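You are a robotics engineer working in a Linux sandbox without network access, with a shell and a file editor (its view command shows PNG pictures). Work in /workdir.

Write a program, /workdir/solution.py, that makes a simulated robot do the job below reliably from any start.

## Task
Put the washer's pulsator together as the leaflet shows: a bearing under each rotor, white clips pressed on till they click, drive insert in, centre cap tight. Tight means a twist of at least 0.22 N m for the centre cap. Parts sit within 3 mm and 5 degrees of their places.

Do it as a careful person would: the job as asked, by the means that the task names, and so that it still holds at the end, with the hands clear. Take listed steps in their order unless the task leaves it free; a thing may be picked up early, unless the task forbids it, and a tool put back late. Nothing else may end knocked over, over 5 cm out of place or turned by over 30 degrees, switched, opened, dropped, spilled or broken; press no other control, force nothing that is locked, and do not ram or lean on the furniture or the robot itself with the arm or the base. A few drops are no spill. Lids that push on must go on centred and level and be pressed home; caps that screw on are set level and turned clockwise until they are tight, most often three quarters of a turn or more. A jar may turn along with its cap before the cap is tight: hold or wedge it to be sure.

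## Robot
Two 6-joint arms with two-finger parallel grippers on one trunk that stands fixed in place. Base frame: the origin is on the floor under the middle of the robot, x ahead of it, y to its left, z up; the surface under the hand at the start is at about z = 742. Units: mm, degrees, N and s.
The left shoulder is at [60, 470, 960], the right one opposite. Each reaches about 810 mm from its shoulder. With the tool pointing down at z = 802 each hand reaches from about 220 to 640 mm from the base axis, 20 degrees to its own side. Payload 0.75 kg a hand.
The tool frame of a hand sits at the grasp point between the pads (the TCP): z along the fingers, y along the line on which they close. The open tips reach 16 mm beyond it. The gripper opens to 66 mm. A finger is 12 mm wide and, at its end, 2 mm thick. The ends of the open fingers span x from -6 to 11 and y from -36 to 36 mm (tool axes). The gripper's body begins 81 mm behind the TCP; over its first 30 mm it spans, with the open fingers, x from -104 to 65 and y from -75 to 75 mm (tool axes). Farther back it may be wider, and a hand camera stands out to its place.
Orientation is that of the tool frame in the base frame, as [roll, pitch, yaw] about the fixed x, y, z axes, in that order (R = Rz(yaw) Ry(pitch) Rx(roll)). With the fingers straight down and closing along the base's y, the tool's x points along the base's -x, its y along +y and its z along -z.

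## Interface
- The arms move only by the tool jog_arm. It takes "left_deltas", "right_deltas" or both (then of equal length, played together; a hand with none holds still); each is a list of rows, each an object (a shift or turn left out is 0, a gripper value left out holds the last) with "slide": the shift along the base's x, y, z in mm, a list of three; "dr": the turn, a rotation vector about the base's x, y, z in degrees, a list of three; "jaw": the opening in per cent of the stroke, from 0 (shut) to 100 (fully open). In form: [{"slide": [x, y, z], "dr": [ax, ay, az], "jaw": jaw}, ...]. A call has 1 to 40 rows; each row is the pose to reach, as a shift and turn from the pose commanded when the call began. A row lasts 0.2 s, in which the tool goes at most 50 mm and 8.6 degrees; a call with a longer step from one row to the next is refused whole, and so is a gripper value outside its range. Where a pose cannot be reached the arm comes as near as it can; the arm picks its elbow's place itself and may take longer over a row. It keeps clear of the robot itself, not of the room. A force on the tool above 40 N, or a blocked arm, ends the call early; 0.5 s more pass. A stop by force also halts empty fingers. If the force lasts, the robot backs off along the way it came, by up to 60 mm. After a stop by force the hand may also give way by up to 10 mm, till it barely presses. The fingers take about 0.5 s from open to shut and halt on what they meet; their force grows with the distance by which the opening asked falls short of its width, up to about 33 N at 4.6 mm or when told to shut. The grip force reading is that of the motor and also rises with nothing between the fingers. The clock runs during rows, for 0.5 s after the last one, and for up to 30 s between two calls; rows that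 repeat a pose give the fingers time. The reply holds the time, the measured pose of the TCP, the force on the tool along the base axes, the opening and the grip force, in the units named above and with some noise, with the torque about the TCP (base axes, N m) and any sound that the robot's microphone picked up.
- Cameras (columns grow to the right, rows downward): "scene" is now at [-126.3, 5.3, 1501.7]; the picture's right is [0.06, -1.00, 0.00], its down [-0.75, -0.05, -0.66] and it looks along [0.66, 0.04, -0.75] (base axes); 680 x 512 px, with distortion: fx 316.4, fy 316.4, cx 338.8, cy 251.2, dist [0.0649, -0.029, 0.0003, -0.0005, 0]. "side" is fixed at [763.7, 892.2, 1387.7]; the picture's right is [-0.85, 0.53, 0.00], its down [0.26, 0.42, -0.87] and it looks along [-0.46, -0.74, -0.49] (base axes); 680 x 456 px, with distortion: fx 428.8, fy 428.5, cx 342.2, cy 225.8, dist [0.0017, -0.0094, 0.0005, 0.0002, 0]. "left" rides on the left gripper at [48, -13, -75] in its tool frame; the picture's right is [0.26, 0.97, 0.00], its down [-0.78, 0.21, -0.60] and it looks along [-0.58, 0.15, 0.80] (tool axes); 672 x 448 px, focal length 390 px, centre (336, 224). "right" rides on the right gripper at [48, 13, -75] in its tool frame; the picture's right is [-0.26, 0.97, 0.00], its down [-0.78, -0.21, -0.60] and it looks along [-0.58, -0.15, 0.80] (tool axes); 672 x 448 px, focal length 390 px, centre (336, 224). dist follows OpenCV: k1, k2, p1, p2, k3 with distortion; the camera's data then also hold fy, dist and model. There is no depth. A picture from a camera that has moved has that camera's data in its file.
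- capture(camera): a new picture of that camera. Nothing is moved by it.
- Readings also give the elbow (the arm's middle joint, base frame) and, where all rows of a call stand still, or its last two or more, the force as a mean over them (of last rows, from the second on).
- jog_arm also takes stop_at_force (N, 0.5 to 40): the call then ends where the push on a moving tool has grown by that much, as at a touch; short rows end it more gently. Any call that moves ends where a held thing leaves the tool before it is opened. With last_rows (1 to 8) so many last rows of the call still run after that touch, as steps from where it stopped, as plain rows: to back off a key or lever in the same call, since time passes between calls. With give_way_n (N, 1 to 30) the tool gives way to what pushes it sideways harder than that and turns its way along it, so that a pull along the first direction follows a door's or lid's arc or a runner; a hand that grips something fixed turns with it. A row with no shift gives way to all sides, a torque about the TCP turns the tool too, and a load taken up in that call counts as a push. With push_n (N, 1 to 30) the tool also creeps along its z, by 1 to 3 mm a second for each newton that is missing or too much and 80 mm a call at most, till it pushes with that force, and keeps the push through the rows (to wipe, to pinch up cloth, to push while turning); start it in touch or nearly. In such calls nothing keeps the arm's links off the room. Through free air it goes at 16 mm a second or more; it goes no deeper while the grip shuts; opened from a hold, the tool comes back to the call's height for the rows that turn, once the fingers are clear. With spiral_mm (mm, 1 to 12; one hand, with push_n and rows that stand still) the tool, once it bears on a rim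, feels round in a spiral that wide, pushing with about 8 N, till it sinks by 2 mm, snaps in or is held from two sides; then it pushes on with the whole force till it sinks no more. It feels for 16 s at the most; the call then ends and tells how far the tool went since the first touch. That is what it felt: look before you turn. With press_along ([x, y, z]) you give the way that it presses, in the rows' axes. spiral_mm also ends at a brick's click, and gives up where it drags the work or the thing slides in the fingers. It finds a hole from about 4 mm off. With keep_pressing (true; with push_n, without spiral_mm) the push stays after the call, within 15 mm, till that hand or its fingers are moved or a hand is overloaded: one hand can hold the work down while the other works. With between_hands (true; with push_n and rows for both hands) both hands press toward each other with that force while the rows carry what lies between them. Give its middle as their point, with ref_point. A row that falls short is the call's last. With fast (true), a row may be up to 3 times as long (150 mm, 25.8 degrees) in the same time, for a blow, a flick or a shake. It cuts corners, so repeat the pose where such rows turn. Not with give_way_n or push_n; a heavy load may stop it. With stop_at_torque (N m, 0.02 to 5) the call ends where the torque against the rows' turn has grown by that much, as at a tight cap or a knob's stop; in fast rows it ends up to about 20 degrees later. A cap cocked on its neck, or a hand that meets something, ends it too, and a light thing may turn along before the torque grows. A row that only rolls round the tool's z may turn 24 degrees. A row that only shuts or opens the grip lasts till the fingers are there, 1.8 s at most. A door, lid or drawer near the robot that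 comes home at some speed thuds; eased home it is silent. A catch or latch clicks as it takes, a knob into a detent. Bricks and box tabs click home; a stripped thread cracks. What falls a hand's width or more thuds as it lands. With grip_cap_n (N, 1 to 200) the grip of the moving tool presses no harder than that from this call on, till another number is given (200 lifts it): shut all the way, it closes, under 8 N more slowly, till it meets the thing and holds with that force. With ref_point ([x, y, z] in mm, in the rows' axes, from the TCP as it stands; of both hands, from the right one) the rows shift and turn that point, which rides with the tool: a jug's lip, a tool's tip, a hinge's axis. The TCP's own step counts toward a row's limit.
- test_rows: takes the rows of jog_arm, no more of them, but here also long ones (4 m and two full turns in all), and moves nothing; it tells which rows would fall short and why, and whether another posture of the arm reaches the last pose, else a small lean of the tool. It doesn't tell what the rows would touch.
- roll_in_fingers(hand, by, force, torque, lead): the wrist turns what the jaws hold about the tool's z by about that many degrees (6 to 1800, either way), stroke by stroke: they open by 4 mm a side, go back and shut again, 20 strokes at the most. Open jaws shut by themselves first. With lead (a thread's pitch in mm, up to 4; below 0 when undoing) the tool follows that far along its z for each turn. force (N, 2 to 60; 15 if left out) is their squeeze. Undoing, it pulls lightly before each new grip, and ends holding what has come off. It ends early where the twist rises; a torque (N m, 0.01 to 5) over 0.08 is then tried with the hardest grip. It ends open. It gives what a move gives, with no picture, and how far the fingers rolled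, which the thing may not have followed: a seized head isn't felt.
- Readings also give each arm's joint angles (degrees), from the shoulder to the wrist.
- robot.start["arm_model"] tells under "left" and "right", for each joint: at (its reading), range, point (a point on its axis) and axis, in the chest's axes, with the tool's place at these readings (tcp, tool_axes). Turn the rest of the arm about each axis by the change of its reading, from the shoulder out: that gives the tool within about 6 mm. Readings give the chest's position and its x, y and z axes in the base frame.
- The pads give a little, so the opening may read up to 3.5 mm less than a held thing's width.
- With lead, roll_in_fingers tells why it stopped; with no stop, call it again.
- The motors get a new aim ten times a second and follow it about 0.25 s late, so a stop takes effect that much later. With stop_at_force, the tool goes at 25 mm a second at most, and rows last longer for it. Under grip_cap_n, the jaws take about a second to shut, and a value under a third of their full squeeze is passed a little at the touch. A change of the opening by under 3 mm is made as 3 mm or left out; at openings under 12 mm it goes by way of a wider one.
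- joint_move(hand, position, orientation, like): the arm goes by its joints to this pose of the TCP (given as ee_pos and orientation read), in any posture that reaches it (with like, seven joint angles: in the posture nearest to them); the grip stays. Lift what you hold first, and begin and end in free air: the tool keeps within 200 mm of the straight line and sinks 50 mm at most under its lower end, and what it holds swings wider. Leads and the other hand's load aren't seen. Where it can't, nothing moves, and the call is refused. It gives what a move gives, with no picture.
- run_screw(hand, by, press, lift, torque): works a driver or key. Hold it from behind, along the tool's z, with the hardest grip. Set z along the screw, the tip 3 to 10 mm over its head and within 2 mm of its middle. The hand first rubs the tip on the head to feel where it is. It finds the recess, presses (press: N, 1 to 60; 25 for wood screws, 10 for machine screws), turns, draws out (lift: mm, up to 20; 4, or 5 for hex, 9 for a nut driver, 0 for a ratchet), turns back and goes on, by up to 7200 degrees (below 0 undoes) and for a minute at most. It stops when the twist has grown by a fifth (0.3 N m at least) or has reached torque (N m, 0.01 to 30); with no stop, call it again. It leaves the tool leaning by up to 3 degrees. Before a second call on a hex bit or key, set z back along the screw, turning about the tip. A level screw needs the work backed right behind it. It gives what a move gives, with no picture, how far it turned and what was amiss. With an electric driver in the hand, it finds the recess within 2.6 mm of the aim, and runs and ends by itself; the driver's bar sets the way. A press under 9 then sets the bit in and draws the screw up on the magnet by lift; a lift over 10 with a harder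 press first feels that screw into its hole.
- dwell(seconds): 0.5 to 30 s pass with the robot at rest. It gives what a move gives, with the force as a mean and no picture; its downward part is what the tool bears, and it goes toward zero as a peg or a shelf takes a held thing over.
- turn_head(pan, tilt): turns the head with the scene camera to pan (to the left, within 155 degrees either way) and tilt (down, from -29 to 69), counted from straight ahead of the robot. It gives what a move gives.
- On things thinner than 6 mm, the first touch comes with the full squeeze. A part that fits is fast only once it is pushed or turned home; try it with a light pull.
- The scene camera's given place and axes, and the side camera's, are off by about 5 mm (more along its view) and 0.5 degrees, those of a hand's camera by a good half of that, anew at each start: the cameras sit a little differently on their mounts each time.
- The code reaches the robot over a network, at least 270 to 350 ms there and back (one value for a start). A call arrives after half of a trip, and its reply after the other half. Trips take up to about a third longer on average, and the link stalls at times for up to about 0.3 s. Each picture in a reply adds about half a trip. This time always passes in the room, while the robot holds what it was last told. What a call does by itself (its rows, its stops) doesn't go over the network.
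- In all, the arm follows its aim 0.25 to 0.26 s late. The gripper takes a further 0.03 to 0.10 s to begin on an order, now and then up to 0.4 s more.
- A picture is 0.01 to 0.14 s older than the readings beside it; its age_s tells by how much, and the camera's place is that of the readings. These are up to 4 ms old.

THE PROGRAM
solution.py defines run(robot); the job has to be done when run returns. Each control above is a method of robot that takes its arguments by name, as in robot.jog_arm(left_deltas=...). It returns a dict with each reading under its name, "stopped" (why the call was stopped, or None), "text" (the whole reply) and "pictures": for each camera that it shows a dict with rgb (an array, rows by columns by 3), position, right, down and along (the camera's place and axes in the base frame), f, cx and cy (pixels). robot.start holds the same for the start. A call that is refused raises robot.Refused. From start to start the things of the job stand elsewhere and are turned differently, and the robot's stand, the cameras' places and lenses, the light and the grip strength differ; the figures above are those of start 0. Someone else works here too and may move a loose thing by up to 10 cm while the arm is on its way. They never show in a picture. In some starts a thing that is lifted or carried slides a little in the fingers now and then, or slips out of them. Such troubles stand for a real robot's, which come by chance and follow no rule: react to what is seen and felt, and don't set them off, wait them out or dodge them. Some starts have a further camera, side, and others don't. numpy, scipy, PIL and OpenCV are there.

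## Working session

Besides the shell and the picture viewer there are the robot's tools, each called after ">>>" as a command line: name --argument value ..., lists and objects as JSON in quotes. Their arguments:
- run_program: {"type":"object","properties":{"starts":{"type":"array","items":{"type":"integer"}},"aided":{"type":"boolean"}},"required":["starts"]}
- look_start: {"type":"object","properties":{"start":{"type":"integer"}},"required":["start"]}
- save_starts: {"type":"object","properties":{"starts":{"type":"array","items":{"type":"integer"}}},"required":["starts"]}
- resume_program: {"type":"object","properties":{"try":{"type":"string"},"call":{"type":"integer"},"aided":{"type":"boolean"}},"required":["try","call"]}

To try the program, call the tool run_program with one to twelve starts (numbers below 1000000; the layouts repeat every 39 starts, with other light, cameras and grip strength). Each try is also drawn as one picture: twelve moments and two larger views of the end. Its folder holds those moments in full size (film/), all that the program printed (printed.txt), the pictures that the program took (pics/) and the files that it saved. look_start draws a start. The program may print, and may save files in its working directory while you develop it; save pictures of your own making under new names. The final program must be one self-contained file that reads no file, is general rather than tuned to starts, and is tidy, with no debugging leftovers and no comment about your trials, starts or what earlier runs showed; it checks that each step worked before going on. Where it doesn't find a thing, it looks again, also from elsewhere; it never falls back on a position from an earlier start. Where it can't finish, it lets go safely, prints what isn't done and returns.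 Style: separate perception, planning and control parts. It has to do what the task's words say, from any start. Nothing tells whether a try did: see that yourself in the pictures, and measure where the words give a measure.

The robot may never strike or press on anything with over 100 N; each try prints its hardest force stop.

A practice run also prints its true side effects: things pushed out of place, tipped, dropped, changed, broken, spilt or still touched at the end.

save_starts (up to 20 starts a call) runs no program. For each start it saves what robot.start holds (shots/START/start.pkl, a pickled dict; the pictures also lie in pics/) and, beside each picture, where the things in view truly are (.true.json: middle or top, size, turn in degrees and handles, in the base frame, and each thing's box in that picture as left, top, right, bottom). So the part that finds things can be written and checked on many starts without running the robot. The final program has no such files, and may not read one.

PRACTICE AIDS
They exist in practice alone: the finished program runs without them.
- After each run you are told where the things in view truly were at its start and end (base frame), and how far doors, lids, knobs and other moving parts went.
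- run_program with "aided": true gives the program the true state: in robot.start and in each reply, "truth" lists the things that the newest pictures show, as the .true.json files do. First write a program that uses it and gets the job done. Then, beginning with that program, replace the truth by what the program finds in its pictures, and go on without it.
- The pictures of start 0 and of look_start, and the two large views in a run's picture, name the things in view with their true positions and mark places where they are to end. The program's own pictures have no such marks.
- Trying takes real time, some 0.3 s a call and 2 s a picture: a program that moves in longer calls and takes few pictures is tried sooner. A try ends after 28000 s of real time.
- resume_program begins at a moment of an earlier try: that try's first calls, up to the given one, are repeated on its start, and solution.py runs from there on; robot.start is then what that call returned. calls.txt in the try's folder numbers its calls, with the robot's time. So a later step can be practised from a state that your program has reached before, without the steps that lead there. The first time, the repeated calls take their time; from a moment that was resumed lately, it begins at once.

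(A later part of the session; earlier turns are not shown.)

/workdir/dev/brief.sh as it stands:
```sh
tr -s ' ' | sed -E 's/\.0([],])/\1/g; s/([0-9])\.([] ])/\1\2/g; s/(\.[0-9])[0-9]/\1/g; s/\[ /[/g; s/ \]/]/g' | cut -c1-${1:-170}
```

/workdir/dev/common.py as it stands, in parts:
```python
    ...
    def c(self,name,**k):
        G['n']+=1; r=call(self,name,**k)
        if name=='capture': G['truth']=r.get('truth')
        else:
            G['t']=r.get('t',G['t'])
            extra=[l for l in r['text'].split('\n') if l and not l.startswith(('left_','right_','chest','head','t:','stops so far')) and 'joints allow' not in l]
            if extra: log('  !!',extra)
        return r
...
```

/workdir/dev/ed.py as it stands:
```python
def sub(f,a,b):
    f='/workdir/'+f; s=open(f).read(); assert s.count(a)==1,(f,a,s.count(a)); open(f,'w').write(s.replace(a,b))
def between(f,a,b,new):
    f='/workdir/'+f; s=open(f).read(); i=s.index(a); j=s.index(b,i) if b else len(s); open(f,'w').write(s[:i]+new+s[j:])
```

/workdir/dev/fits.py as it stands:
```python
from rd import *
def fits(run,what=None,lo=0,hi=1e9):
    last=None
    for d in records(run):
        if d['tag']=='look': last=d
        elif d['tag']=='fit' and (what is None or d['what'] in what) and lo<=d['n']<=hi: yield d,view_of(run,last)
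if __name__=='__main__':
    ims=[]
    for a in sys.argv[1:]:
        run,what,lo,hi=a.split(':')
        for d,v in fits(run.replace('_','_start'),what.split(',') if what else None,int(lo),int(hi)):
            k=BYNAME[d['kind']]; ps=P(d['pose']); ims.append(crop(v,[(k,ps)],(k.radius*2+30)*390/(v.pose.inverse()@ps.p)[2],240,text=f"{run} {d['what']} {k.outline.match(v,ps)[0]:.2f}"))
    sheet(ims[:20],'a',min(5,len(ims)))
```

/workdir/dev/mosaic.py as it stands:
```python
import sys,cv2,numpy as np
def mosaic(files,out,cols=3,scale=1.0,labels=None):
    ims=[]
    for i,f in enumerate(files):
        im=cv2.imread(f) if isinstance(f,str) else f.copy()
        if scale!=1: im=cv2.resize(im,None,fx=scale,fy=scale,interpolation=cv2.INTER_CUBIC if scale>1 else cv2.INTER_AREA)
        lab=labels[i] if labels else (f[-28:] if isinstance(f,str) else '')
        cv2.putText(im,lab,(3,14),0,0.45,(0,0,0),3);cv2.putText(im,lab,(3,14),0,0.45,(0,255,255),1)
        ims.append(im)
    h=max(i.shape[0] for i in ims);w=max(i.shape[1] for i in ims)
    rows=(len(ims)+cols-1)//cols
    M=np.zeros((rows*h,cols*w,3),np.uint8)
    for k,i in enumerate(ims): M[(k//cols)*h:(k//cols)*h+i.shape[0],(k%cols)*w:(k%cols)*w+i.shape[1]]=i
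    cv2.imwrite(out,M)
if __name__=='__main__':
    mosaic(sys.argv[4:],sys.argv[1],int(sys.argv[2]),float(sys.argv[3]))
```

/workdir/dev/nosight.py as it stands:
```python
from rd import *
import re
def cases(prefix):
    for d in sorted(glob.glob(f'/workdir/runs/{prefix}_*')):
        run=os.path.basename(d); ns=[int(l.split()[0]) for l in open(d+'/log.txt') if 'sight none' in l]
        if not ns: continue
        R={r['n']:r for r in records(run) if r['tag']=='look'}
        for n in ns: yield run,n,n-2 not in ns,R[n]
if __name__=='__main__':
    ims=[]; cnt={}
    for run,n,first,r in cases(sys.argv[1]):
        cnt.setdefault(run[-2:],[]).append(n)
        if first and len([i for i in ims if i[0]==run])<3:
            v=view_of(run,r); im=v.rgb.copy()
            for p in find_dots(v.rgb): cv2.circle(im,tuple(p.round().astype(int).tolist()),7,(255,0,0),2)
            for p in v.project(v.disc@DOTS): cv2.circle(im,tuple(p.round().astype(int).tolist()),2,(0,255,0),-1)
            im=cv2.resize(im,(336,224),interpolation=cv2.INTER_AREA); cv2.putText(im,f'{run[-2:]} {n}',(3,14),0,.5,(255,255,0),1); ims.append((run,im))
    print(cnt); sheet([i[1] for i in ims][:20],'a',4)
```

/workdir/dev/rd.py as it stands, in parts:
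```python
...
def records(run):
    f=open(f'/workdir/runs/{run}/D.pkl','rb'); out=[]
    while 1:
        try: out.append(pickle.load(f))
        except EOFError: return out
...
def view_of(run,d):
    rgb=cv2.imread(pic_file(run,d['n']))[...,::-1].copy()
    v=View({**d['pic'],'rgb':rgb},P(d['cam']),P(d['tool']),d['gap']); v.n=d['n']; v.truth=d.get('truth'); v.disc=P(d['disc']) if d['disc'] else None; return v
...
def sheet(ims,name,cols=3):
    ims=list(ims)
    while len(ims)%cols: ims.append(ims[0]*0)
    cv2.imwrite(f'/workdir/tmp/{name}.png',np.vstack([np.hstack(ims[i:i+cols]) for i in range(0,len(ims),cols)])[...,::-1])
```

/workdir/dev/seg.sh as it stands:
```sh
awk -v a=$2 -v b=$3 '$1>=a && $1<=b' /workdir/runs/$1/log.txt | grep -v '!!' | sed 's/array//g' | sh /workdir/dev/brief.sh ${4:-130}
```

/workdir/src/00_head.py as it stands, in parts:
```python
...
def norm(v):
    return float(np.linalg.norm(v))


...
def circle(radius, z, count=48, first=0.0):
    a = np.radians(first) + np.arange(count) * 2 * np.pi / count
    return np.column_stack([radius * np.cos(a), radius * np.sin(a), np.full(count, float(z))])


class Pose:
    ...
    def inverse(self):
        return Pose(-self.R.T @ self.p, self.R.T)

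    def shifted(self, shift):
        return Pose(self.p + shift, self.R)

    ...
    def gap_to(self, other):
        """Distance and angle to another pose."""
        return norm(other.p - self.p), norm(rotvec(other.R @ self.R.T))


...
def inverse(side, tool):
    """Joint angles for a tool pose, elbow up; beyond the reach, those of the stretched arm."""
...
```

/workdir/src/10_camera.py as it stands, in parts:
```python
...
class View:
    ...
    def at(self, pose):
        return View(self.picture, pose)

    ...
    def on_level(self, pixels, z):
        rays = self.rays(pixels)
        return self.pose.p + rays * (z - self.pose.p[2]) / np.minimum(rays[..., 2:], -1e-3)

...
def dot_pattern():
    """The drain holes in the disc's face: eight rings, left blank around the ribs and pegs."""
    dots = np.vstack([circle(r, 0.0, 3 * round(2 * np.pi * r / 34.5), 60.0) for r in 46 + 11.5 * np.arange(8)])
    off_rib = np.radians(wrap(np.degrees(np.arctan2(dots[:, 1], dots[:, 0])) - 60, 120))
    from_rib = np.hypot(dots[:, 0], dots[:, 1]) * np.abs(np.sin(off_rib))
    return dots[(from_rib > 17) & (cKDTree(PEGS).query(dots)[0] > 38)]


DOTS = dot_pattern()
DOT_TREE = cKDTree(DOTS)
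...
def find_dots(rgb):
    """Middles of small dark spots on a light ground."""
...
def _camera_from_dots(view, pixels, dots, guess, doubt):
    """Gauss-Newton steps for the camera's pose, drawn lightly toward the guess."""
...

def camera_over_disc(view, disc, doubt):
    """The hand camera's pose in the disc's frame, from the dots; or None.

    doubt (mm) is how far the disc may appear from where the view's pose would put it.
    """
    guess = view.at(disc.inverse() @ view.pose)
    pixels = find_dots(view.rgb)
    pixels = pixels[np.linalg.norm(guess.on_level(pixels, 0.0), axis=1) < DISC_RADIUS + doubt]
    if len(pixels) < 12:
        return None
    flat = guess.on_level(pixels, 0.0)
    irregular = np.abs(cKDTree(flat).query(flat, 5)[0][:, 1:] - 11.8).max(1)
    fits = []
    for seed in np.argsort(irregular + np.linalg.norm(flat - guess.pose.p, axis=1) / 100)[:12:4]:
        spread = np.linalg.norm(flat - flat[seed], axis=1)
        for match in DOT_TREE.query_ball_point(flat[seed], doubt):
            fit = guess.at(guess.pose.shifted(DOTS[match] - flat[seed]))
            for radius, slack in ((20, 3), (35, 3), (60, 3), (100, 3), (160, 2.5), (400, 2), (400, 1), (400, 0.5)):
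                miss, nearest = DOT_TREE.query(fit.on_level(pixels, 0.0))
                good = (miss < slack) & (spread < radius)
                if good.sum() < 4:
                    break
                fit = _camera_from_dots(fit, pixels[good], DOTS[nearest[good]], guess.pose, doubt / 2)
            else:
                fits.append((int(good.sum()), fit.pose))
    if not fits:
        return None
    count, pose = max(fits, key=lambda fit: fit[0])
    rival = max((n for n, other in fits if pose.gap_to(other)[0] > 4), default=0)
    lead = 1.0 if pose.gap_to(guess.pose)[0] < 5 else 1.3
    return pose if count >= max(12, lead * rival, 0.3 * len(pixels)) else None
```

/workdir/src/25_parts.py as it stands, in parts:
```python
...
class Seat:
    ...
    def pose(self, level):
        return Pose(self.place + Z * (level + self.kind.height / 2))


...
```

View /workdir/tmp/a.png

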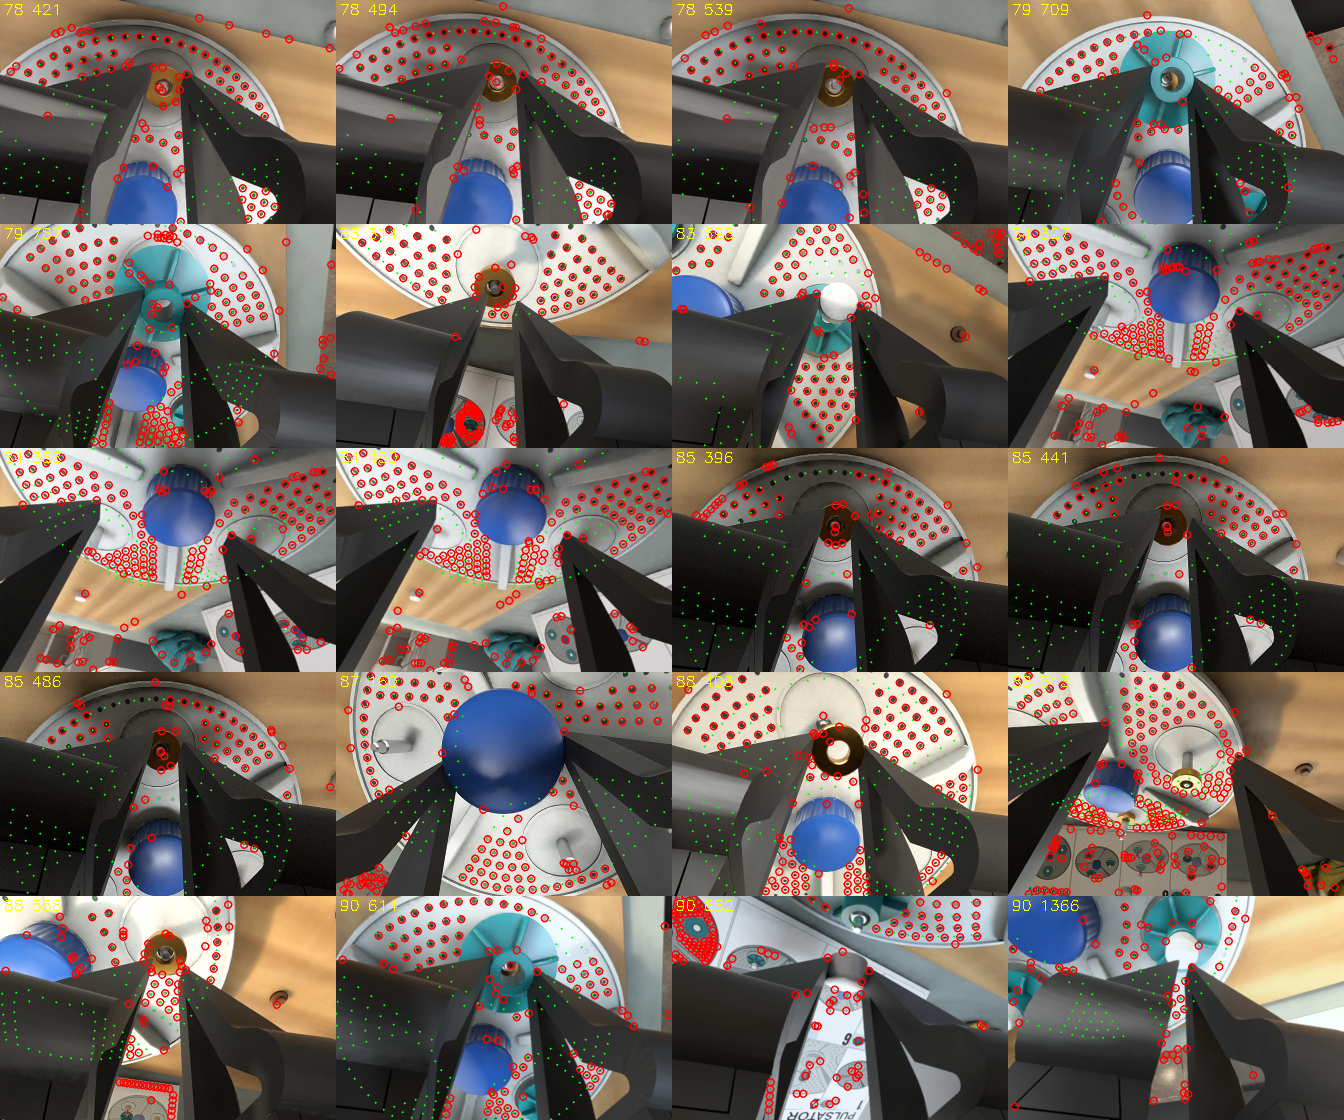

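```bash
cd /workdir/dev && cat load.py && python3 - <<'E'
from nosight import *
import load,inspect
src=open('/workdir/src/10_camera.py').read(); src=src[src.index('def camera_over_disc'):].replace('    if not fits:','    print(len(pixels),sorted({(n,round(p.gap_to(guess.pose)[0])) for n,p in fits},reverse=True)[:6])\n    if not fits:')
g=dict(vars(load)); exec(src,g)
for run,n,first,r in cases('032'):
    if first and '84' not in run:
        v=view_of(run,r); print(run[-2:],n,end=' '); g['camera_over_disc'](v,v.disc,15)
E
```

```text
import glob as _g, warnings
for _f in sorted(_g.glob('/workdir/src/*.py')): exec(compile(open(_f).read(),_f,'exec'))
np.set_printoptions(suppress=True,linewidth=200,precision=2)
from mosaic import mosaic
__all__=[k for k in globals() if not k.startswith('__')]
78 421 79 [(20, 16), (9, 14), (8, 22), (8, 10), (8, 8), (6, 31)]
78 494 83 [(19, 16), (15, 15), (10, 20), (10, 10), (9, 15), (9, 14)]
78 539 73 [(19, 16), (12, 6), (11, 17), (9, 14), (8, 15), (8, 8)]
78 584 70 [(20, 16), (17, 18), (10, 17), (10, 7), (9, 11), (6, 30)]
78 624 80 [(19, 15), (17, 15), (14, 17), (10, 12), (9, 9), (7, 32)]
78 717 42 [(8, 20), (8, 8), (6, 12), (5, 16)]
78 737 43 [(10, 1), (8, 19), (8, 5), (4, 16), (4, 12)]
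79 709 61 [(10, 11), (9, 17), (8, 15), (8, 14), (8, 11), (7, 18)]
79 787 121 [(29, 0), (16, 13), (14, 17), (13, 19), (11, 20), (11, 12)]
83 314 65 [(19, 21), (19, 19), (19, 4), (16, 18), (12, 11), (10, 22)]
83 698 68 [(17, 2), (16, 20), (16, 19), (12, 16), (9, 45), (9, 9)]
85 396 69 [(13, 25), (12, 19), (12, 10), (12, 4), (11, 21), (11, 13)]
85 441 57 [(11, 18), (11, 10), (10, 19), (9, 16), (8, 34), (8, 22)]
85 486 56 [(11, 17), (11, 10), (9, 18), (9, 11), (8, 9), (7, 12)]
85 531 71 [(11, 17), (11, 8), (10, 19), (10, 16), (9, 13), (9, 9)]
85 754 52 [(12, 1), (10, 9), (9, 19), (9, 16), (8, 13), (7, 12)]
85 834 50 [(12, 9), (9, 17), (8, 18), (7, 14), (7, 13), (4, 16)]
85 1027 75 [(11, 21), (11, 18), (11, 11), (10, 19), (10, 13), (8, 13)]
87 160 98 [(23, 18), (23, 2), (20, 18), (19, 16), (18, 11), (17, 20)]
88 403 109 [(13, 22), (13, 16), (12, 11), (10, 23), (9, 6), (8, 24)]
88 513 125 [(19, 17), (11, 25), (11, 19), (10, 22), (9, 29), (8, 25)]
88 558 61 [(15, 1), (11, 17), (10, 14), (8, 9), (7, 19), (5, 16)]
88 803 87 [(16, 23), (14, 21), (14, 13), (12, 25), (11, 21), (10, 25)]
90 614 84 [(21, 3), (16, 10), (15, 11), (14, 24), (11, 23), (11, 16)]
90 682 26 [(14, 16), (14, 12), (10, 11), (9, 12), (8, 13), (7, 20)]
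90 1366 41 [(10, 1), (7, 15), (4, 5)]
93 335 31 [(11, 14), (11, 11), (11, 10), (10, 19), (7, 25), (7, 11)]
93 366 159 [(32, 4), (27, 7), (16, 21), (16, 14), (9, 18), (9, 6)]
93 679 23 [(5, 32), (5, 26), (5, 10)]
93 1056 149 [(35, 4), (19, 18), (18, 14), (15, 22), (15, 6), (13, 17)]
93 1319 158 [(37, 4), (19, 16), (15, 21), (14, 20), (13, 10), (13, 4)]
```

```bash
cd /workdir/dev && python3 - <<'E'
from nosight import *
import load
for run,n,first,r in cases('032'):
    if first and '84' not in run:
        v=view_of(run,r); print(run[-2:],n,end=' '); guess=fit=v.at(v.disc.inverse()@v.pose); px=find_dots(v.rgb)
        px=px[np.linalg.norm(guess.on_level(px,0.),axis=1)<155]
        for slack in (4,3,2,1.5,1,.7,.5):
            miss,near=DOT_TREE.query(fit.on_level(px,0.)); good=miss<slack; print(good.sum(),end=' ')
            if good.sum()<4: break
            fit=load._camera_from_dots(fit,px[good],DOTS[near[good]],guess.pose,7.5)
        print('of',len(px),np.round(fit.pose.gap_to(guess.pose),1))
E
```

```text
78 421 41 40 36 32 28 25 24 of 79 [1.5 1. ]
78 494 45 42 36 34 29 27 27 of 83 [0.7 0.1]
78 539 40 39 35 31 28 24 23 of 73 [0.2 0.1]
78 584 39 39 35 30 28 26 23 of 70 [0.3 0.1]
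78 624 43 42 38 34 28 25 24 of 80 [1.  0.1]
78 717 25 23 20 19 18 17 17 of 42 [0.7 0.4]
78 737 18 17 17 17 15 14 10 of 43 [1.6 0.6]
79 709 36 36 32 29 25 22 21 of 61 [0.8 0.6]
79 787 82 79 73 69 64 61 59 of 121 [0.3 0. ]
83 314 44 44 41 38 36 34 34 of 65 [1.5 1.7]
83 698 47 49 46 42 41 40 40 of 68 [1.4 1.6]
85 396 33 35 32 29 24 19 18 of 69 [1.2 1. ]
85 441 35 34 30 27 20 19 18 of 57 [0.5 0.1]
85 486 35 34 30 25 19 17 17 of 56 [0.7 0.2]
85 531 38 37 32 27 19 18 17 of 71 [1.2 0.4]
85 754 22 22 21 20 18 16 14 of 52 [0.7 0.3]
85 834 23 23 23 22 20 17 16 of 50 [2.2 1. ]
85 1027 44 41 38 33 28 24 23 of 75 [0.9 0.3]
87 160 66 62 58 56 53 52 52 of 98 [1.2 0. ]
88 403 21 42 37 31 23 14 12 of 109 [9.2 2.5]
88 513 27 26 20 16 13 12 9 of 125 [7.1 2.9]
88 558 20 20 19 19 17 16 16 of 61 [1.6 0.5]
88 803 56 53 48 46 41 36 32 of 87 [0.8 0.2]
90 614 61 56 52 49 45 40 38 of 84 [2.2 0.1]
90 682 17 20 19 17 12 15 14 of 26 [2.1 0.3]
90 1366 16 15 14 13 12 12 10 of 41 [0.7 0.4]
93 335 9 10 9 7 4 6 7 of 31 [5.2 2.6]
93 366 118 109 101 97 91 89 89 of 159 [4.6 1.8]
93 679 13 16 14 11 5 5 5 of 23 [5.6 1. ]
93 1056 116 107 98 96 92 90 89 of 149 [4.6 1.8]
93 1319 113 103 98 94 88 87 87 of 158 [4.4 1.8]
```

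```bash
cd /workdir/dev && python3 - <<'E'
from rd import *
import load
ims=[]
for run in ('032_start78','032_start85','032_start83','032_start93'):
    im=np.full((660,660,3),255,np.uint8); k=0
    for p in DOTS: cv2.circle(im,tuple((330-p[1::-1]*2.3).round().astype(int).tolist()),5,(0,200,0),1)
    for r in records(run):
        if r['tag']!='look' or r['n']<40: continue
        v=view_of(run,r); guess=fit=v.at(v.disc.inverse()@v.pose)
        if norm(guess.pose.p[:2])>150: continue
        px=find_dots(v.rgb); px=px[np.linalg.norm(guess.on_level(px,0.),axis=1)<135]
        if len(px)<90: continue
        for slack in (4,3,2,1.5,1,.7,.5):
            miss,near=DOT_TREE.query(fit.on_level(px,0.)); good=miss<slack
            if good.sum()<4: break
            fit=load._camera_from_dots(fit,px[good],DOTS[near[good]],guess.pose,7.5)
        if good.sum()<50: continue
        for p in fit.on_level(px,0.): cv2.circle(im,tuple((330-p[1::-1]*2.3).round().astype(int).tolist()),1,(255,0,0),-1)
        k+=1
        if k>14: break
    ims.append(im)
sheet(ims,'a',2)
E
```

```text
(no output)
```

View /workdir/tmp/a.png

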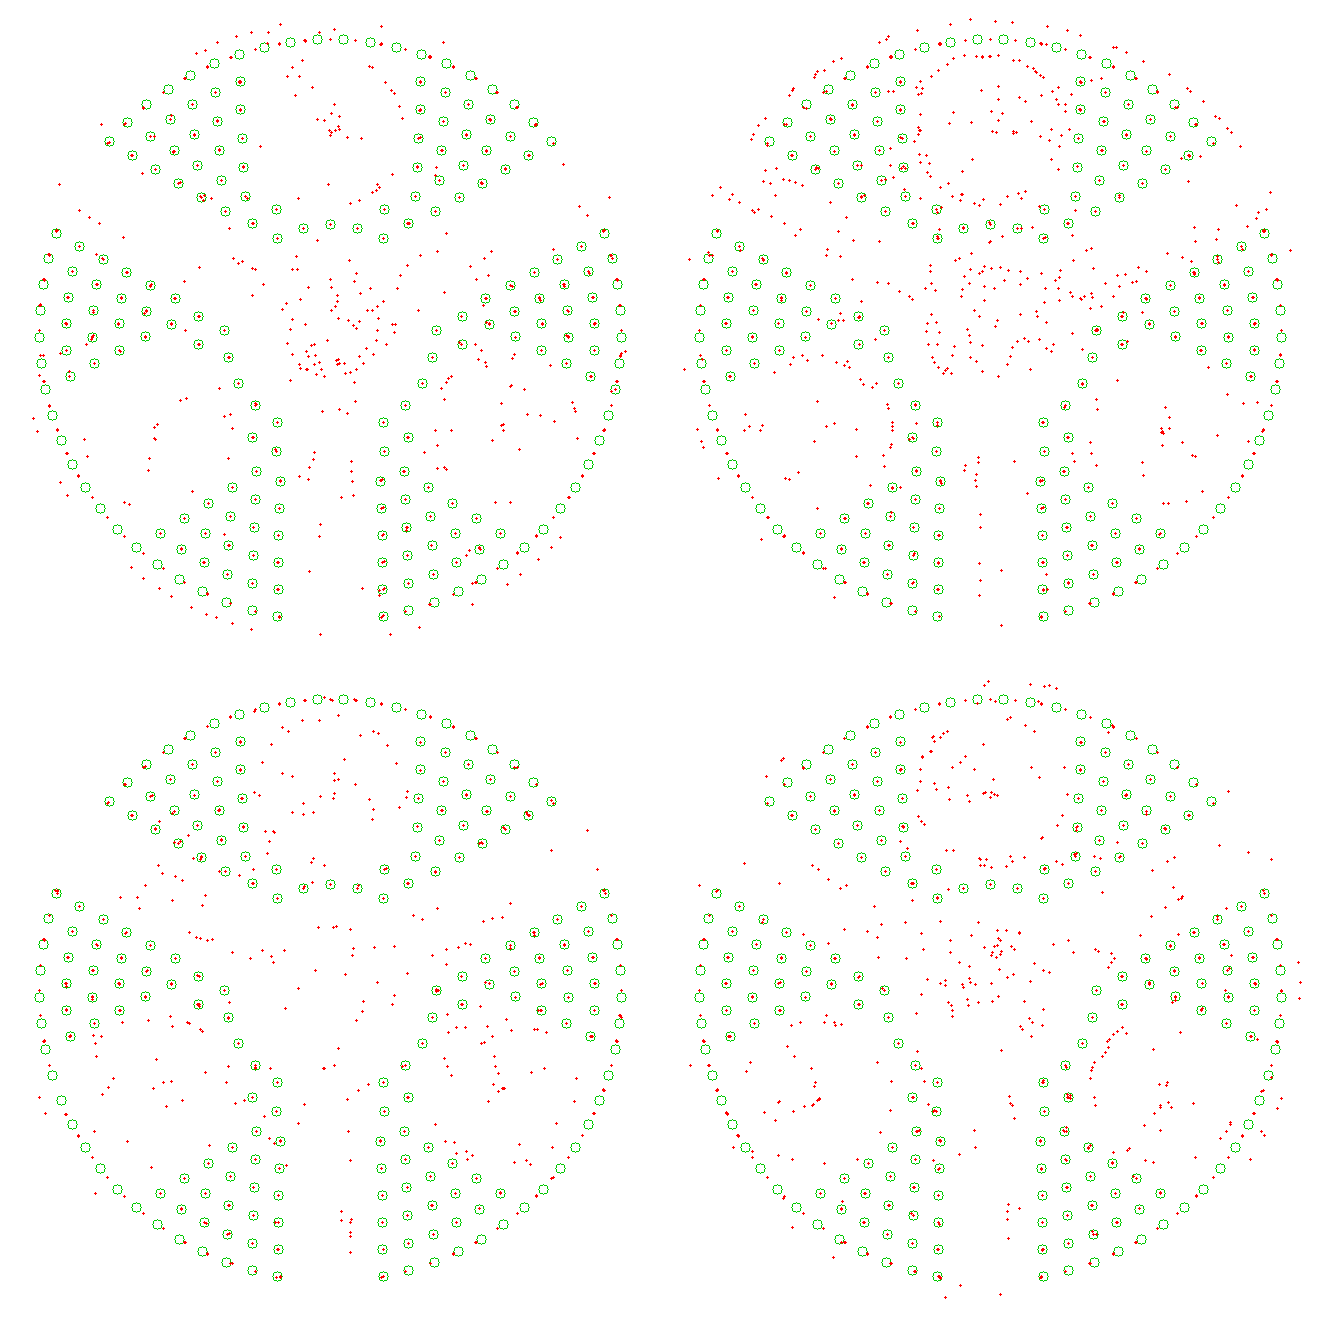

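```bash
cd /workdir/dev && python3 - <<'E'
from ed import *
f='src/10_camera.py'
sub(f,'''    dots = np.vstack([circle(r, 0.0, 3 * round(2 * np.pi * r / 34.5), 60.0) for r in 46 + 11.5 * np.arange(8)])''',
'''    dots = np.vstack([circle(46 + 11.5 * ring, 0.0, count, 60.0)
                      for ring, count in enumerate((24, 30, 39, 45, 51, 57, 63, 72))])''')
between(f,'    irregular = np.abs',None,'''    irregular = np.abs(cKDTree(flat).query(flat, 4)[0][:, 1:] - 11.8).max(1)
    fits = []
    for seed in np.argsort(irregular + np.linalg.norm(flat - guess.pose.p, axis=1) / 100)[:12:3]:
        spread = np.linalg.norm(flat - flat[seed], axis=1)
        for match in DOT_TREE.query_ball_point(flat[seed], doubt):
            fit = guess.at(guess.pose.shifted(DOTS[match] - flat[seed]))
            for radius, slack in ((26, 3), (40, 3), (60, 3), (100, 3), (160, 2.5), (400, 2), (400, 1), (400, 0.5)):
                miss, nearest = DOT_TREE.query(fit.on_level(pixels, 0.0))
                good = (miss < slack) & (spread < radius)
                if good.sum() < 4:
                    break
                fit = _camera_from_dots(fit, pixels[good], DOTS[nearest[good]], guess.pose, doubt / 2)
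            else:
                fits.append((int(good.sum()) + 3 * (fit.pose.gap_to(guess.pose)[0] < 5), fit.pose))
    if not fits:
        return None
    count, pose = max(fits, key=lambda fit: fit[0])
    rival = max((n for n, other in fits if pose.gap_to(other)[0] > 4), default=0)
    lead = 1.0 if pose.gap_to(guess.pose)[0] < 5 else 1.3
    return pose if count >= max(14, lead * rival, 0.3 * len(pixels)) else None
''')
E
python3 - <<'E'
from nosight import *
import load,inspect
src=open('/workdir/src/10_camera.py').read(); src=src[src.index('def camera_over_disc'):].replace('    if not fits:','    print(len(pixels),sorted({(n,round(p.gap_to(guess.pose)[0])) for n,p in fits},reverse=True)[:3],end=" ")\n    if not fits:')
g=dict(vars(load)); exec(src,g)
for run,n,first,r in cases('032'):
    if first and '84' not in run:
        v=view_of(run,r); print(run[-2:],n,end=' '); c=g['camera_over_disc'](v,v.disc,15); print(c and (v.disc.inverse()@v.pose@c.inverse()).p.round(1))
E
```

```text
78 421 79 [(49, 1), (14, 8), (14, 6)] [-0.   0.  -0.1]
78 494 83 [(52, 1), (21, 5), (20, 5)] [-0.1 -0.2 -0.6]
78 539 73 [(47, 0), (16, 7), (16, 6)] [-0.3  0.  -0.2]
78 584 70 [(47, 0), (17, 6), (16, 5)] [-0.2 -0.1  0.1]
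78 624 80 [(48, 1), (17, 7), (13, 24)] [-0.8 -0.  -0.7]
78 717 42 [(28, 1), (11, 18), (10, 4)] [0.  0.6 0.1]
78 737 43 [(22, 1), (13, 23), (9, 16)] [ 0.  -0.1 -0. ]
79 709 61 [(36, 0), (11, 25), (7, 15)] [ 0.8 -0.6 -0.2]
79 787 121 [(80, 0), (15, 34), (13, 34)] [ 0.3  0.1 -0.1]
83 314 65 [(53, 2), (15, 27), (15, 25)] [-0.1  0.   0.5]
83 698 68 [(53, 1), (12, 32), (11, 34)] [-0.1 -0.6  1. ]
85 396 69 [(34, 1), (17, 32), (16, 32)] [-0.4  0.4 -0.4]
85 441 57 [(36, 0), (17, 29), (10, 26)] [-0.2  0.  -0.1]
85 486 56 [(35, 1), (15, 30), (10, 22)] [ 0.   0.  -0.2]
85 531 71 [(34, 1), (16, 28), (14, 8)] [ 0.3 -0.3 -0.2]
85 754 52 [(27, 1), (9, 24), (8, 24)] [-0.  -0.5  0.5]
85 834 50 [(27, 1), (9, 24), (8, 24)] [ 0.4 -0.8  0.1]
85 1027 75 [(40, 1), (14, 31), (13, 33)] [ 0.6 -0.6 -0.3]
87 160 98 [(78, 1), (27, 30), (17, 22)] [-0.7 -1.  -0.1]
88 403 109 [(75, 12), (18, 30), (10, 18)] [10.5  9.5  0.5]
88 513 125 [(20, 17), (18, 17), (14, 26)] None
88 558 61 [(26, 1), (11, 21), (10, 23)] [ 0.  -0.   0.3]
88 803 87 [(56, 1), (12, 31), (12, 23)] [ 0.2 -0.1  0.1]
90 614 84 [(61, 2), (14, 33), (12, 45)] [-1.6  1.6  0.2]
90 682 26 [(27, 2), (13, 19), (13, 15)] [-1.1  2.3  0.3]
90 1366 41 [(19, 0), (6, 17), (4, 14)] [ 0.7 -0.5 -0.2]
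93 335 31 [(28, 3), (14, 12), (9, 26)] [0.8 0.6 1.2]
93 366 159 [(128, 5), (15, 27), (13, 31)] [-0.7  0.2 -0.2]
93 679 23 [(23, 2), (10, 13), (6, 28)] [0.4 0.5 0.5]
93 1056 149 [(127, 5), (14, 11), (13, 30)] [-0.7  0.1 -0.1]
93 1319 158 [(124, 4), (12, 22), (10, 29)] [-0.5  0.4 -0.1]
```

```bash
cd /workdir && grep -H 'MOVED' runs/032*/log.txt | sed 's/runs.032_start//; s/.log.txt://; s/array//' | sh dev/brief.sh 130; echo; grep -H MISSED runs/032*/log.txt | sed 's/runs.032_start//; s/.log.txt://; s/array//; s/MISSED//' | sh dev/brief.sh 130 | tr '\n' '|'
```

```text
79 893 hand [0.1 -0.0 0.0] 0.6 MOVED [-0.5 -0.0 1.2] [0.4 2.7 0.0] 0.7 gap 18.9 (([5 , 1.2, 1.8]), 0)
80 174 hand [0.5 0.0 0.1] 0.4 MOVED [-0.3 0.0 2.6] [-0.2 0.8 -0.2] 0.6 gap 17.7 (([-2.6, -1.2, -2.9]), 1)
80 346 hand [-0.3 -0.2 -0.2] 0.7 MOVED [-1.1 0.0 1.6] [-0.0 -2.2 -0.0] 0.8 gap 24.1 (([-3 , -0.8, -4.3]), 4)
80 541 hand [0.5 -0.4 0.4] 0.6 MOVED [-0.8 0.1 4.1] [-0.0 1.5 -0.0] 0.9 gap 24.1 (([-1.9, -2.3, -5.3]), 0)
80 732 hand [0.4 0.1 0.3] 0.7 MOVED [-0.1 0.0 0.5] [-0.1 1.6 -0.0] 0.8 gap 20.3 (([-2.6, -1.2, -0.7]), 2)
80 934 hand [0.2 -0.2 0.0] 0.7 MOVED [1.6 0.5 -2.9] [0.1 3.9 0.0] 0.9 gap 18.6 (([-3.3, -0.3, 1]), 0)
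82 749 hand [0.0 0.3 0.0] 0.7 MOVED [0.6 -0.1 -1.8] [-0.1 -3.0 -0.0] 0.8 gap 24.4 (([-1.3, -6.6, -0.2]), 0)
83 126 hand [0.2 -0.5 -0.5] 0.3 MOVED [0.5 -1.3 -1.3] [0.6 -0.2 -0.8] 0.4 gap 20.5 (([-3.6, -5.6, -0.8]), 1)
83 655 hand [0.2 -0.0 0.0] 0.6 MOVED [-0.1 0.0 0.7] [0.2 2.2 0.0] 0.8 gap 18.8 (([0.2, -4.6, 0.9]), 0)
83 698 hand [-0.0 0.0 -0.0] 0.7 MOVED [-0.7 0.1 0.9] [-0.1 -2.0 -0.1] 0.8 gap 18.9 (([0.5, -1.8, -0.3]), 0)
84 155 hand [-0.0 0.2 -0.0] 0.6 MOVED [-0.1 -0.1 2.1] [-0.0 4.1 0.1] 0.7 gap 18.0 (([-5.3, 6.2, -1.4]), 4)
85 138 hand [0.8 -0.2 0.1] 0.4 MOVED [-1.1 0.0 3.9] [-0.0 -1.9 0.2] 0.7 gap 17.9 (([-1.4, -9 , -3.1]), 2)
851318 hand [0.8 -0.1 0.2] 0.7 MOVED [1.4 0.8 -2.6] [0.0 -13.5 0.0] 0.8 gap 18.7 (([-3.8, -9.6, 1.9]), 0)
851345 hand [0.0 0.0 0.0] 0.7 MOVED [-0.7 0.0 1.6] [0.1 2.3 0.0] 0.8 gap 18.7 (([1.1, -7.3, 2.1]), 0)
851402 hand [0.0 0.0 0.0] 0.7 MOVED [0.6 0.7 -1.9] [0.4 -3.3 0.1] 0.9 gap 18.7 (([-3.2, -8.5, 0.9]), 1)
87 851 hand [-0.1 0.1 -0.0] 0.6 MOVED [-0.6 -0.1 0.8] [0.1 -1.5 0.1] 0.8 gap 18.8 (([2.7, -7.4, 3.6]), 0)
88 841 hand [0.1 0.3 0.0] 0.6 MOVED [1.5 -1.0 -4.4] [0.0 -14.3 0] 0.8 gap 18.6 (([0.3, 0.8, -0.1]), 2)
90 194 hand [0.5 0.5 0.2] 0.7 MOVED [0.4 0.2 1.0] [0.3 -1.4 0.2] 0.8 gap 52.5 (([1.2, 4.4, -1.7]), 0)
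90 804 hand [0.2 -0.1 0.0] 0.6 MOVED [-0.6 0.2 1.8] [0.7 2.9 0.1] 0.8 gap 18.9 (([0.3, 4.6, 0.8]), 0)
90 920 hand [-0.0 -0.0 0.0] 0.7 MOVED [-0.3 -0.3 2.8] [0.3 10.2 0.2] 0.8 gap 18.9 (([0.8, 3.9, -2.7]), 90)
901289 hand [-0.1 -0.0 0] 0.7 MOVED [-0.4 -0.3 2.1] [0.2 7.3 0.1] 0.8 gap 18.6 (([0.5, 5.9, -2.4]), 90)
901326 hand [-0.4 -0.1 -0.3] 0.7 MOVED [-0.8 -0.2 0.4] [0.3 -2.1 0.3] 0.8 gap 18.7 (([2.3, 5.8, -0.7]), 90)
93 333 hand [0.1 0.9 -0.1] 0.7 MOVED [-0.7 0.2 1.0] [0.6 -2.1 -0.8] 0.8 gap 24.3 (([0.7, 1.9, 2.1]), 2)
93 677 hand [-0.4 0.4 0.5] 0.6 MOVED [-2.3 0.8 4.5] [0.2 -1.1 -0.3] 0.7 gap 24.3 (([0.8, 1.3, 0.5]), 1)
93 679 hand [-0.7 0.9 1.1] 0.7 MOVED [-0.4 1.4 2.0] [0.2 5.4 -0.2] 0.8 gap 24.3 (([-0.2, 5.4, 1.3]), 2)
93 681 hand [-0.4 0.1 0.8] 0.8 MOVED [-0.8 -1.2 2.0] [0.6 1.0 -1.1] 0.9 gap 24.3 (([-2.7, 5.9, 2.4]), 3)

791007 (([0.1, -3.5, 36.9]), 1)|82 172 (([-0.4, 1.9, 10.9]), 1)|82 211 (([-0.4, 1.9, 10.9]), 1)|82 252 (([1.7, 1.3, 10.9]), 1)|82 281 (([0.3, 3.1, 10.9]), 3)|82 314 (([-0.4, 1.9, 11.9]), 2)|87 204 (([0.8, 1.1, 11.9]), 1)|90 956 (([1.9, 1.2 , 36.9]), 179)|90 969 (([1.8, 0.2 , 36.9]), 179)|90 994 (([2.9, 1.0, 36.9]), 179)|901019 (([1.9, 1.2 , 36.9]), 179)|901032 (([-0.1, 0.4, 36.9]), 179)|901057 (([-0.1, 0.4, 36.9]), 179)|901070 (([0.8, 0.3, 36.9]), 179)|901151 (([1.8, 0.2 , 36.9]), 180)|901164 (([0.8, 0.3, 36.9]), 180)|901189 (([2.8, 0.1 , 36.9]), 180)|901226 (([3.0, 2.0, 36.9]), 180)|901239 (([1.0, 2.3 , 36.9]), 180)|901252 (([0.8, 0.3, 36.9]), 180)|901283 (([1.8, 0.2 , 36.9]), 180)|
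```

```bash
cd /workdir && sh dev/seg.sh 032_start90 820 1345 110 | grep -E '==|inspect|TROUBLE|gap [0-9.]+$|search' | head -50; sh dev/seg.sh 032_start82 150 335 110 | grep -E 'hand|come|lowered|nudged|MISSED' | head -24
```

```text
 822 == left clip right -50 4.4 True 1925.4
 832 gap 18.6
 905 == right clip right -35 8.6 False 2084.8
 915 gap 18.9
 931 inspect clip [-53 -351 -17] tilt 90 0.7 ('err', ([-5., 1., -0]), 90)
 933 inspect clip [-53 -348 -17] tilt 90 0.7 ('err', ([-5., 4., -1]), 90)
 933 == right clip right -30 0.9 True 2160.8
 942 gap 18.6
1072 TROUBLE the right clip did not go in
1088 inspect clip [-141 -136 -20] tilt 180 0.8 ('err', ([-2., 1., -0]), 180)
1094 == right clip right -40 7.6 False 2433.0
1103 gap 18.6
1119 inspect clip [-49 -348 -17] tilt 90 0.8 ('err', ([-4., 1., -0]), 90)
1121 inspect clip [-49 -350 -18] tilt 90 0.8 ('err', ([-4., -1., -1]), 90)
1121 == right clip right -35 1.2 True 2498.1
1130 gap 18.6
1285 TROUBLE the right clip did not go in
1301 inspect clip [-51 -348 -17] tilt 90 0.7 ('err', ([-4., 1., -0]), 90)
1303 inspect clip [-50 -344 -17] tilt 90 0.7 ('err', ([-4., 5., -1]), 90)
1309 == right clip right -45 1.4 True 2817.0
1324 gap 18.7
 157 hand [0.1 0.2 0.2] 0.9 free [-0.1 0.1 0.1] [0.7 -3.2 0.2] 0.9 gap 52.8 (([-5 , -5.3, -0.2]), 0)
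 160 hand [0.0 -0.2 0.1] 0.9 free [-0.2 -0.0 -0.0] [-0.3 -3.3 -0.1] 0.9 gap 52.8 (([-3.5, -5.8, 0.7]), 0)
 166 come down [-0.1 0.4 -0.3]
 169 lowered 11.6 [-1.8 -1.8 5.8] [0.3 0.9]
 170 nudged 4.0 11.4 [-0.0 1.1 8.1] [0.6 0.9]
 171 nudged 8.0 11.5 [3.4 5.6 11.6] [0.6 0.7]
 172 MISSED (([-0.4, 1.9, 10.9]), 1)
 175 hand [-0.0 0.0 0.0] 0.9 free [-0.4 0.1 -0.2] [-0.4 -4.1 -0.2] 0.9 gap 52.8 (([-3.5, -6.3, 1.9]), 1)
 181 come down [-0.2 -1.5 -1.1]
 187 come down [1.4 -1.2 1.8]
 193 come down [1.3 -0.8 0.1]
 199 come down [-0.6 -0.3 -2.4]
 205 come down [-0.0 0.5 1.4]
 208 lowered 11.6 [0.6 0.7 3.5] [1.1 1.3]
 209 nudged 4.0 11.4 [0.2 0.1 10.1] [1.1 1.0]
 210 nudged 8.0 11.4 [1.7 1.7 12.7] [1.0 0.7]
 211 MISSED (([-0.4, 1.9, 10.9]), 1)
 214 hand [0.0 -0.0 0.0] 0.9 free [-0.3 0.1 -0.3] [-0.5 -3.9 -0.2] 0.9 gap 52.8 (([-4.3, -6.3, 1.7]), 1)
 220 come down [-1.4 -0.2 0.6]
 226 come down [0.3 -1.2 -2.3]
 232 come down [-0.6 -1.6 -2.2]
 234 come down [2.3 2.5 4.9]
 240 come down [-0.1 -1.1 -0.1]
 246 come down [0.3 -1.4 -0.9]
```

```bash
cd /workdir/dev && python3 fits.py 032_90:inspect:925:1310 032_90:again:935:942 032_90:again:1123:1130 032_90:hand:943:947 032_82:hand:150:175
```

```text
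(no output)
```

View /workdir/tmp/a.png

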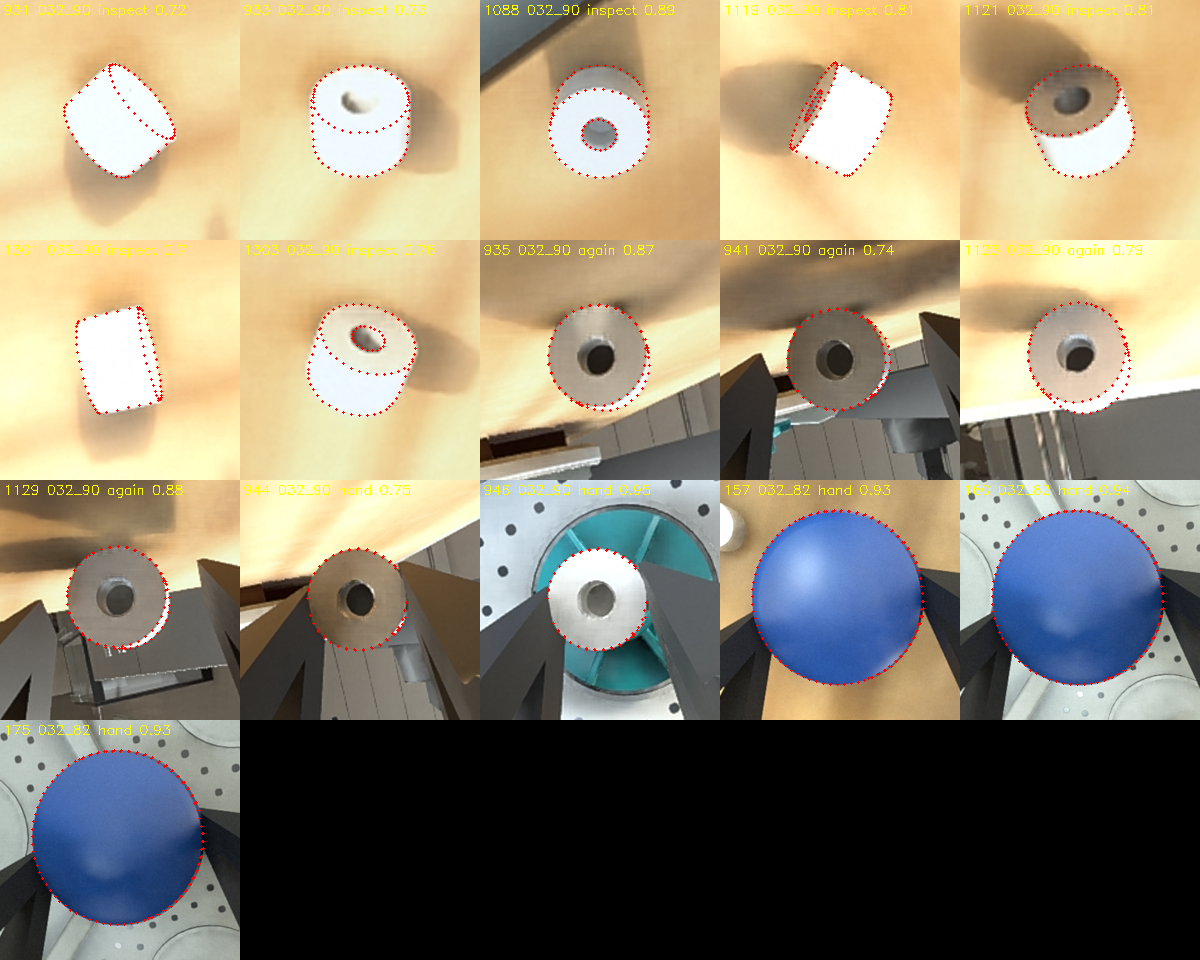

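```bash
cd /workdir && sh dev/seg.sh 032_start93 340 360 100 | grep -v '^ *[0-9]* sight' ; grep -E '==|again|TROUBLE' runs/032_start93/log.txt | awk '$1>1000 && $1<1320' | sh dev/brief.sh 100;  grep -c search runs/032_start93/log.txt; grep -E 'inspect (bearing|None)' runs/032_start93/log.txt | awk '$1>360 && $1<1320' | sh dev/brief.sh 90 | cut -c1-80 | head -30; echo; grep -E 'right rotor|STROKE|pressing' runs/032_start85/log.txt | awk '$1>950' | sh dev/brief.sh 100; sh dev/seg.sh 032_start78 250 258 100
```

```text
 340 TROUBLE the disc is no longer where it was
 344 hand [1.1 0.2 -1.3] 0.7 free [-0.0 0.9 1.1] [0.3 -0.8 -0.4] 0.6 gap 24.3 (([2.3, 2 , 5.3]), 89)
 356 inspect None
 358 inspect None
 358 TROUBLE the bearing did not stay where it was put
1039 == far bearing left 55 7.2 True 3515.6
1042 again [0.7 0.2 0.3] [-0 0 0] 0.7
1048 again [0.6 -5.0 0.5] [0 0 0] 0.0
1048 TROUBLE the bearing is no longer where it was
1302 == far bearing left 55 7.3 True 4542.5
1305 again [1.6 -1.0 0.5] [0 -0 0] 0.7
1311 again [4.3 3.8 0.3] [0 0 -0] 0.4
1311 TROUBLE the bearing is no longer where it was
342
 373 inspect None
 375 inspect None
 380 inspect None
 382 inspect None
 384 inspect None
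 387 inspect None
 392 inspect None
 394 inspect None
 410 inspect None
 413 inspect None
 415 inspect None
 417 inspect None
 419 inspect None
 421 inspect None
 423 inspect None
 425 inspect None
 427 inspect None
 430 inspect None
 435 inspect None
 437 inspect None
 481 inspect None
 484 inspect None
 486 inspect None
 488 inspect None
 490 inspect None
 492 inspect None
 497 inspect None
 499 inspect None
 501 inspect None
 504 inspect None

1116 == right rotor left -20 0.0 True 2683.1
1157 on seat right rotor 9.8 0.6 0 TRUE (array([0.6, -0.3, 8.4]), 2)
1158 pressing left 16.0 0.9
1198 STROKE 0 8.9 0.8 True
1201 on seat right rotor 9.0 0.6 0 TRUE (array([0.6, -0.3, 8.4]), 0)
1201 TROUBLE the right rotor is not home
1206 on seat right rotor 9.0 0.6 0 TRUE (array([0.6, -0.3, 8.4]), 0)
1207 pressing left 16.0 0.9
1220 STROKE 0 8.8 0.1 True
1223 on seat right rotor 9.0 0.6 0 TRUE (array([0.6, -0.3, 8.4]), 0)
1223 TROUBLE the right rotor is not home
1228 on seat right rotor 8.8 0.6 0 TRUE (array([0.6, -0.3, 8.4]), 0)
1274 pressing left 24.0 0.9
1303 STROKE 0 30.7 0.2 True
1423 END right rotor (array([0.3, -0.5, 8.4]), 0)
 255 inspect centre cap [-72 -166 -11] tilt 0 0.9 ('err', ([-2., 1., 0]), 0)
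 255 == centre cap left -15 0.0 True 755.7
 258 again [15.6 9.8 -1.1] [-0 0 0] 0.0
 258 TROUBLE the centre cap is no longer where it was
```

```bash
cd /workdir && grep -h 'on seat' runs/032*/log.txt | python3 -c "
import sys,re,numpy as np
D={}
for l in sys.stdin:
    m=re.match(r'\s*\d+ on seat \w+ (\w+) (.*)',l); v=[float(x) for x in re.findall(r'-?\d+\.?\d*',m[2])]
    if len(v)==7 and abs(v[3])+abs(v[4])<6: D.setdefault(m[1],[]).append(v)
    else: D.setdefault('absent',[]).append(v[:3]+[0]*4)
for k,a in D.items():
    a=np.array(a); print(k,len(a),'err',np.percentile(a[:,0]-a[:,5],[0,10,50,90,100]).round(1),'match',np.percentile(a[:,1],[0,10,50,100]).round(2),'home levels',np.percentile(a[a[:,5]<a[:,5].min()+1.1,0],[0,10,50,90,100]).round(1))
"; cd dev; python3 fits.py 032_93:again:1040:1320 032_93:hand:330:340 032_93:hand:675:684 032_78:again:250:258 032_85:seat:1000:1200
```

```text
insert 12 err [-0.   0.1  0.7  0.9  1. ] match [0.69 0.7  0.76 0.82] home levels [-0.6 -0.5  0.1  0.3  0.4]
absent 138 err [-2.6  3.1 12.6 33.8 39.7] match [0.05 0.1  0.17 0.33] home levels [-2.6  3.1 12.6 33.8 39.7]
cap 29 err [-0.7 -0.5  0.1  0.5  0.8] match [0.76 0.83 0.86 0.92] home levels [0.9 1.  1.1 1.3 1.4]
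bearing 70 err [-1.4 -0.4  0.5  1.2  1.9] match [0.59 0.61 0.73 0.91] home levels [-0.7 -0.5 -0.2  0.2  0.9]
rotor 30 err [-1.2 -0.3  0.5  1.   1.4] match [0.63 0.65 0.69 0.79] home levels [6.9 7.2 8.1 9.  9.8]
clip 34 err [-1.2 -1.1 -0.   0.1  0.3] match [0.53 0.66 0.8  0.93] home levels [29.6 29.6 29.9 30.9 31.2]
```

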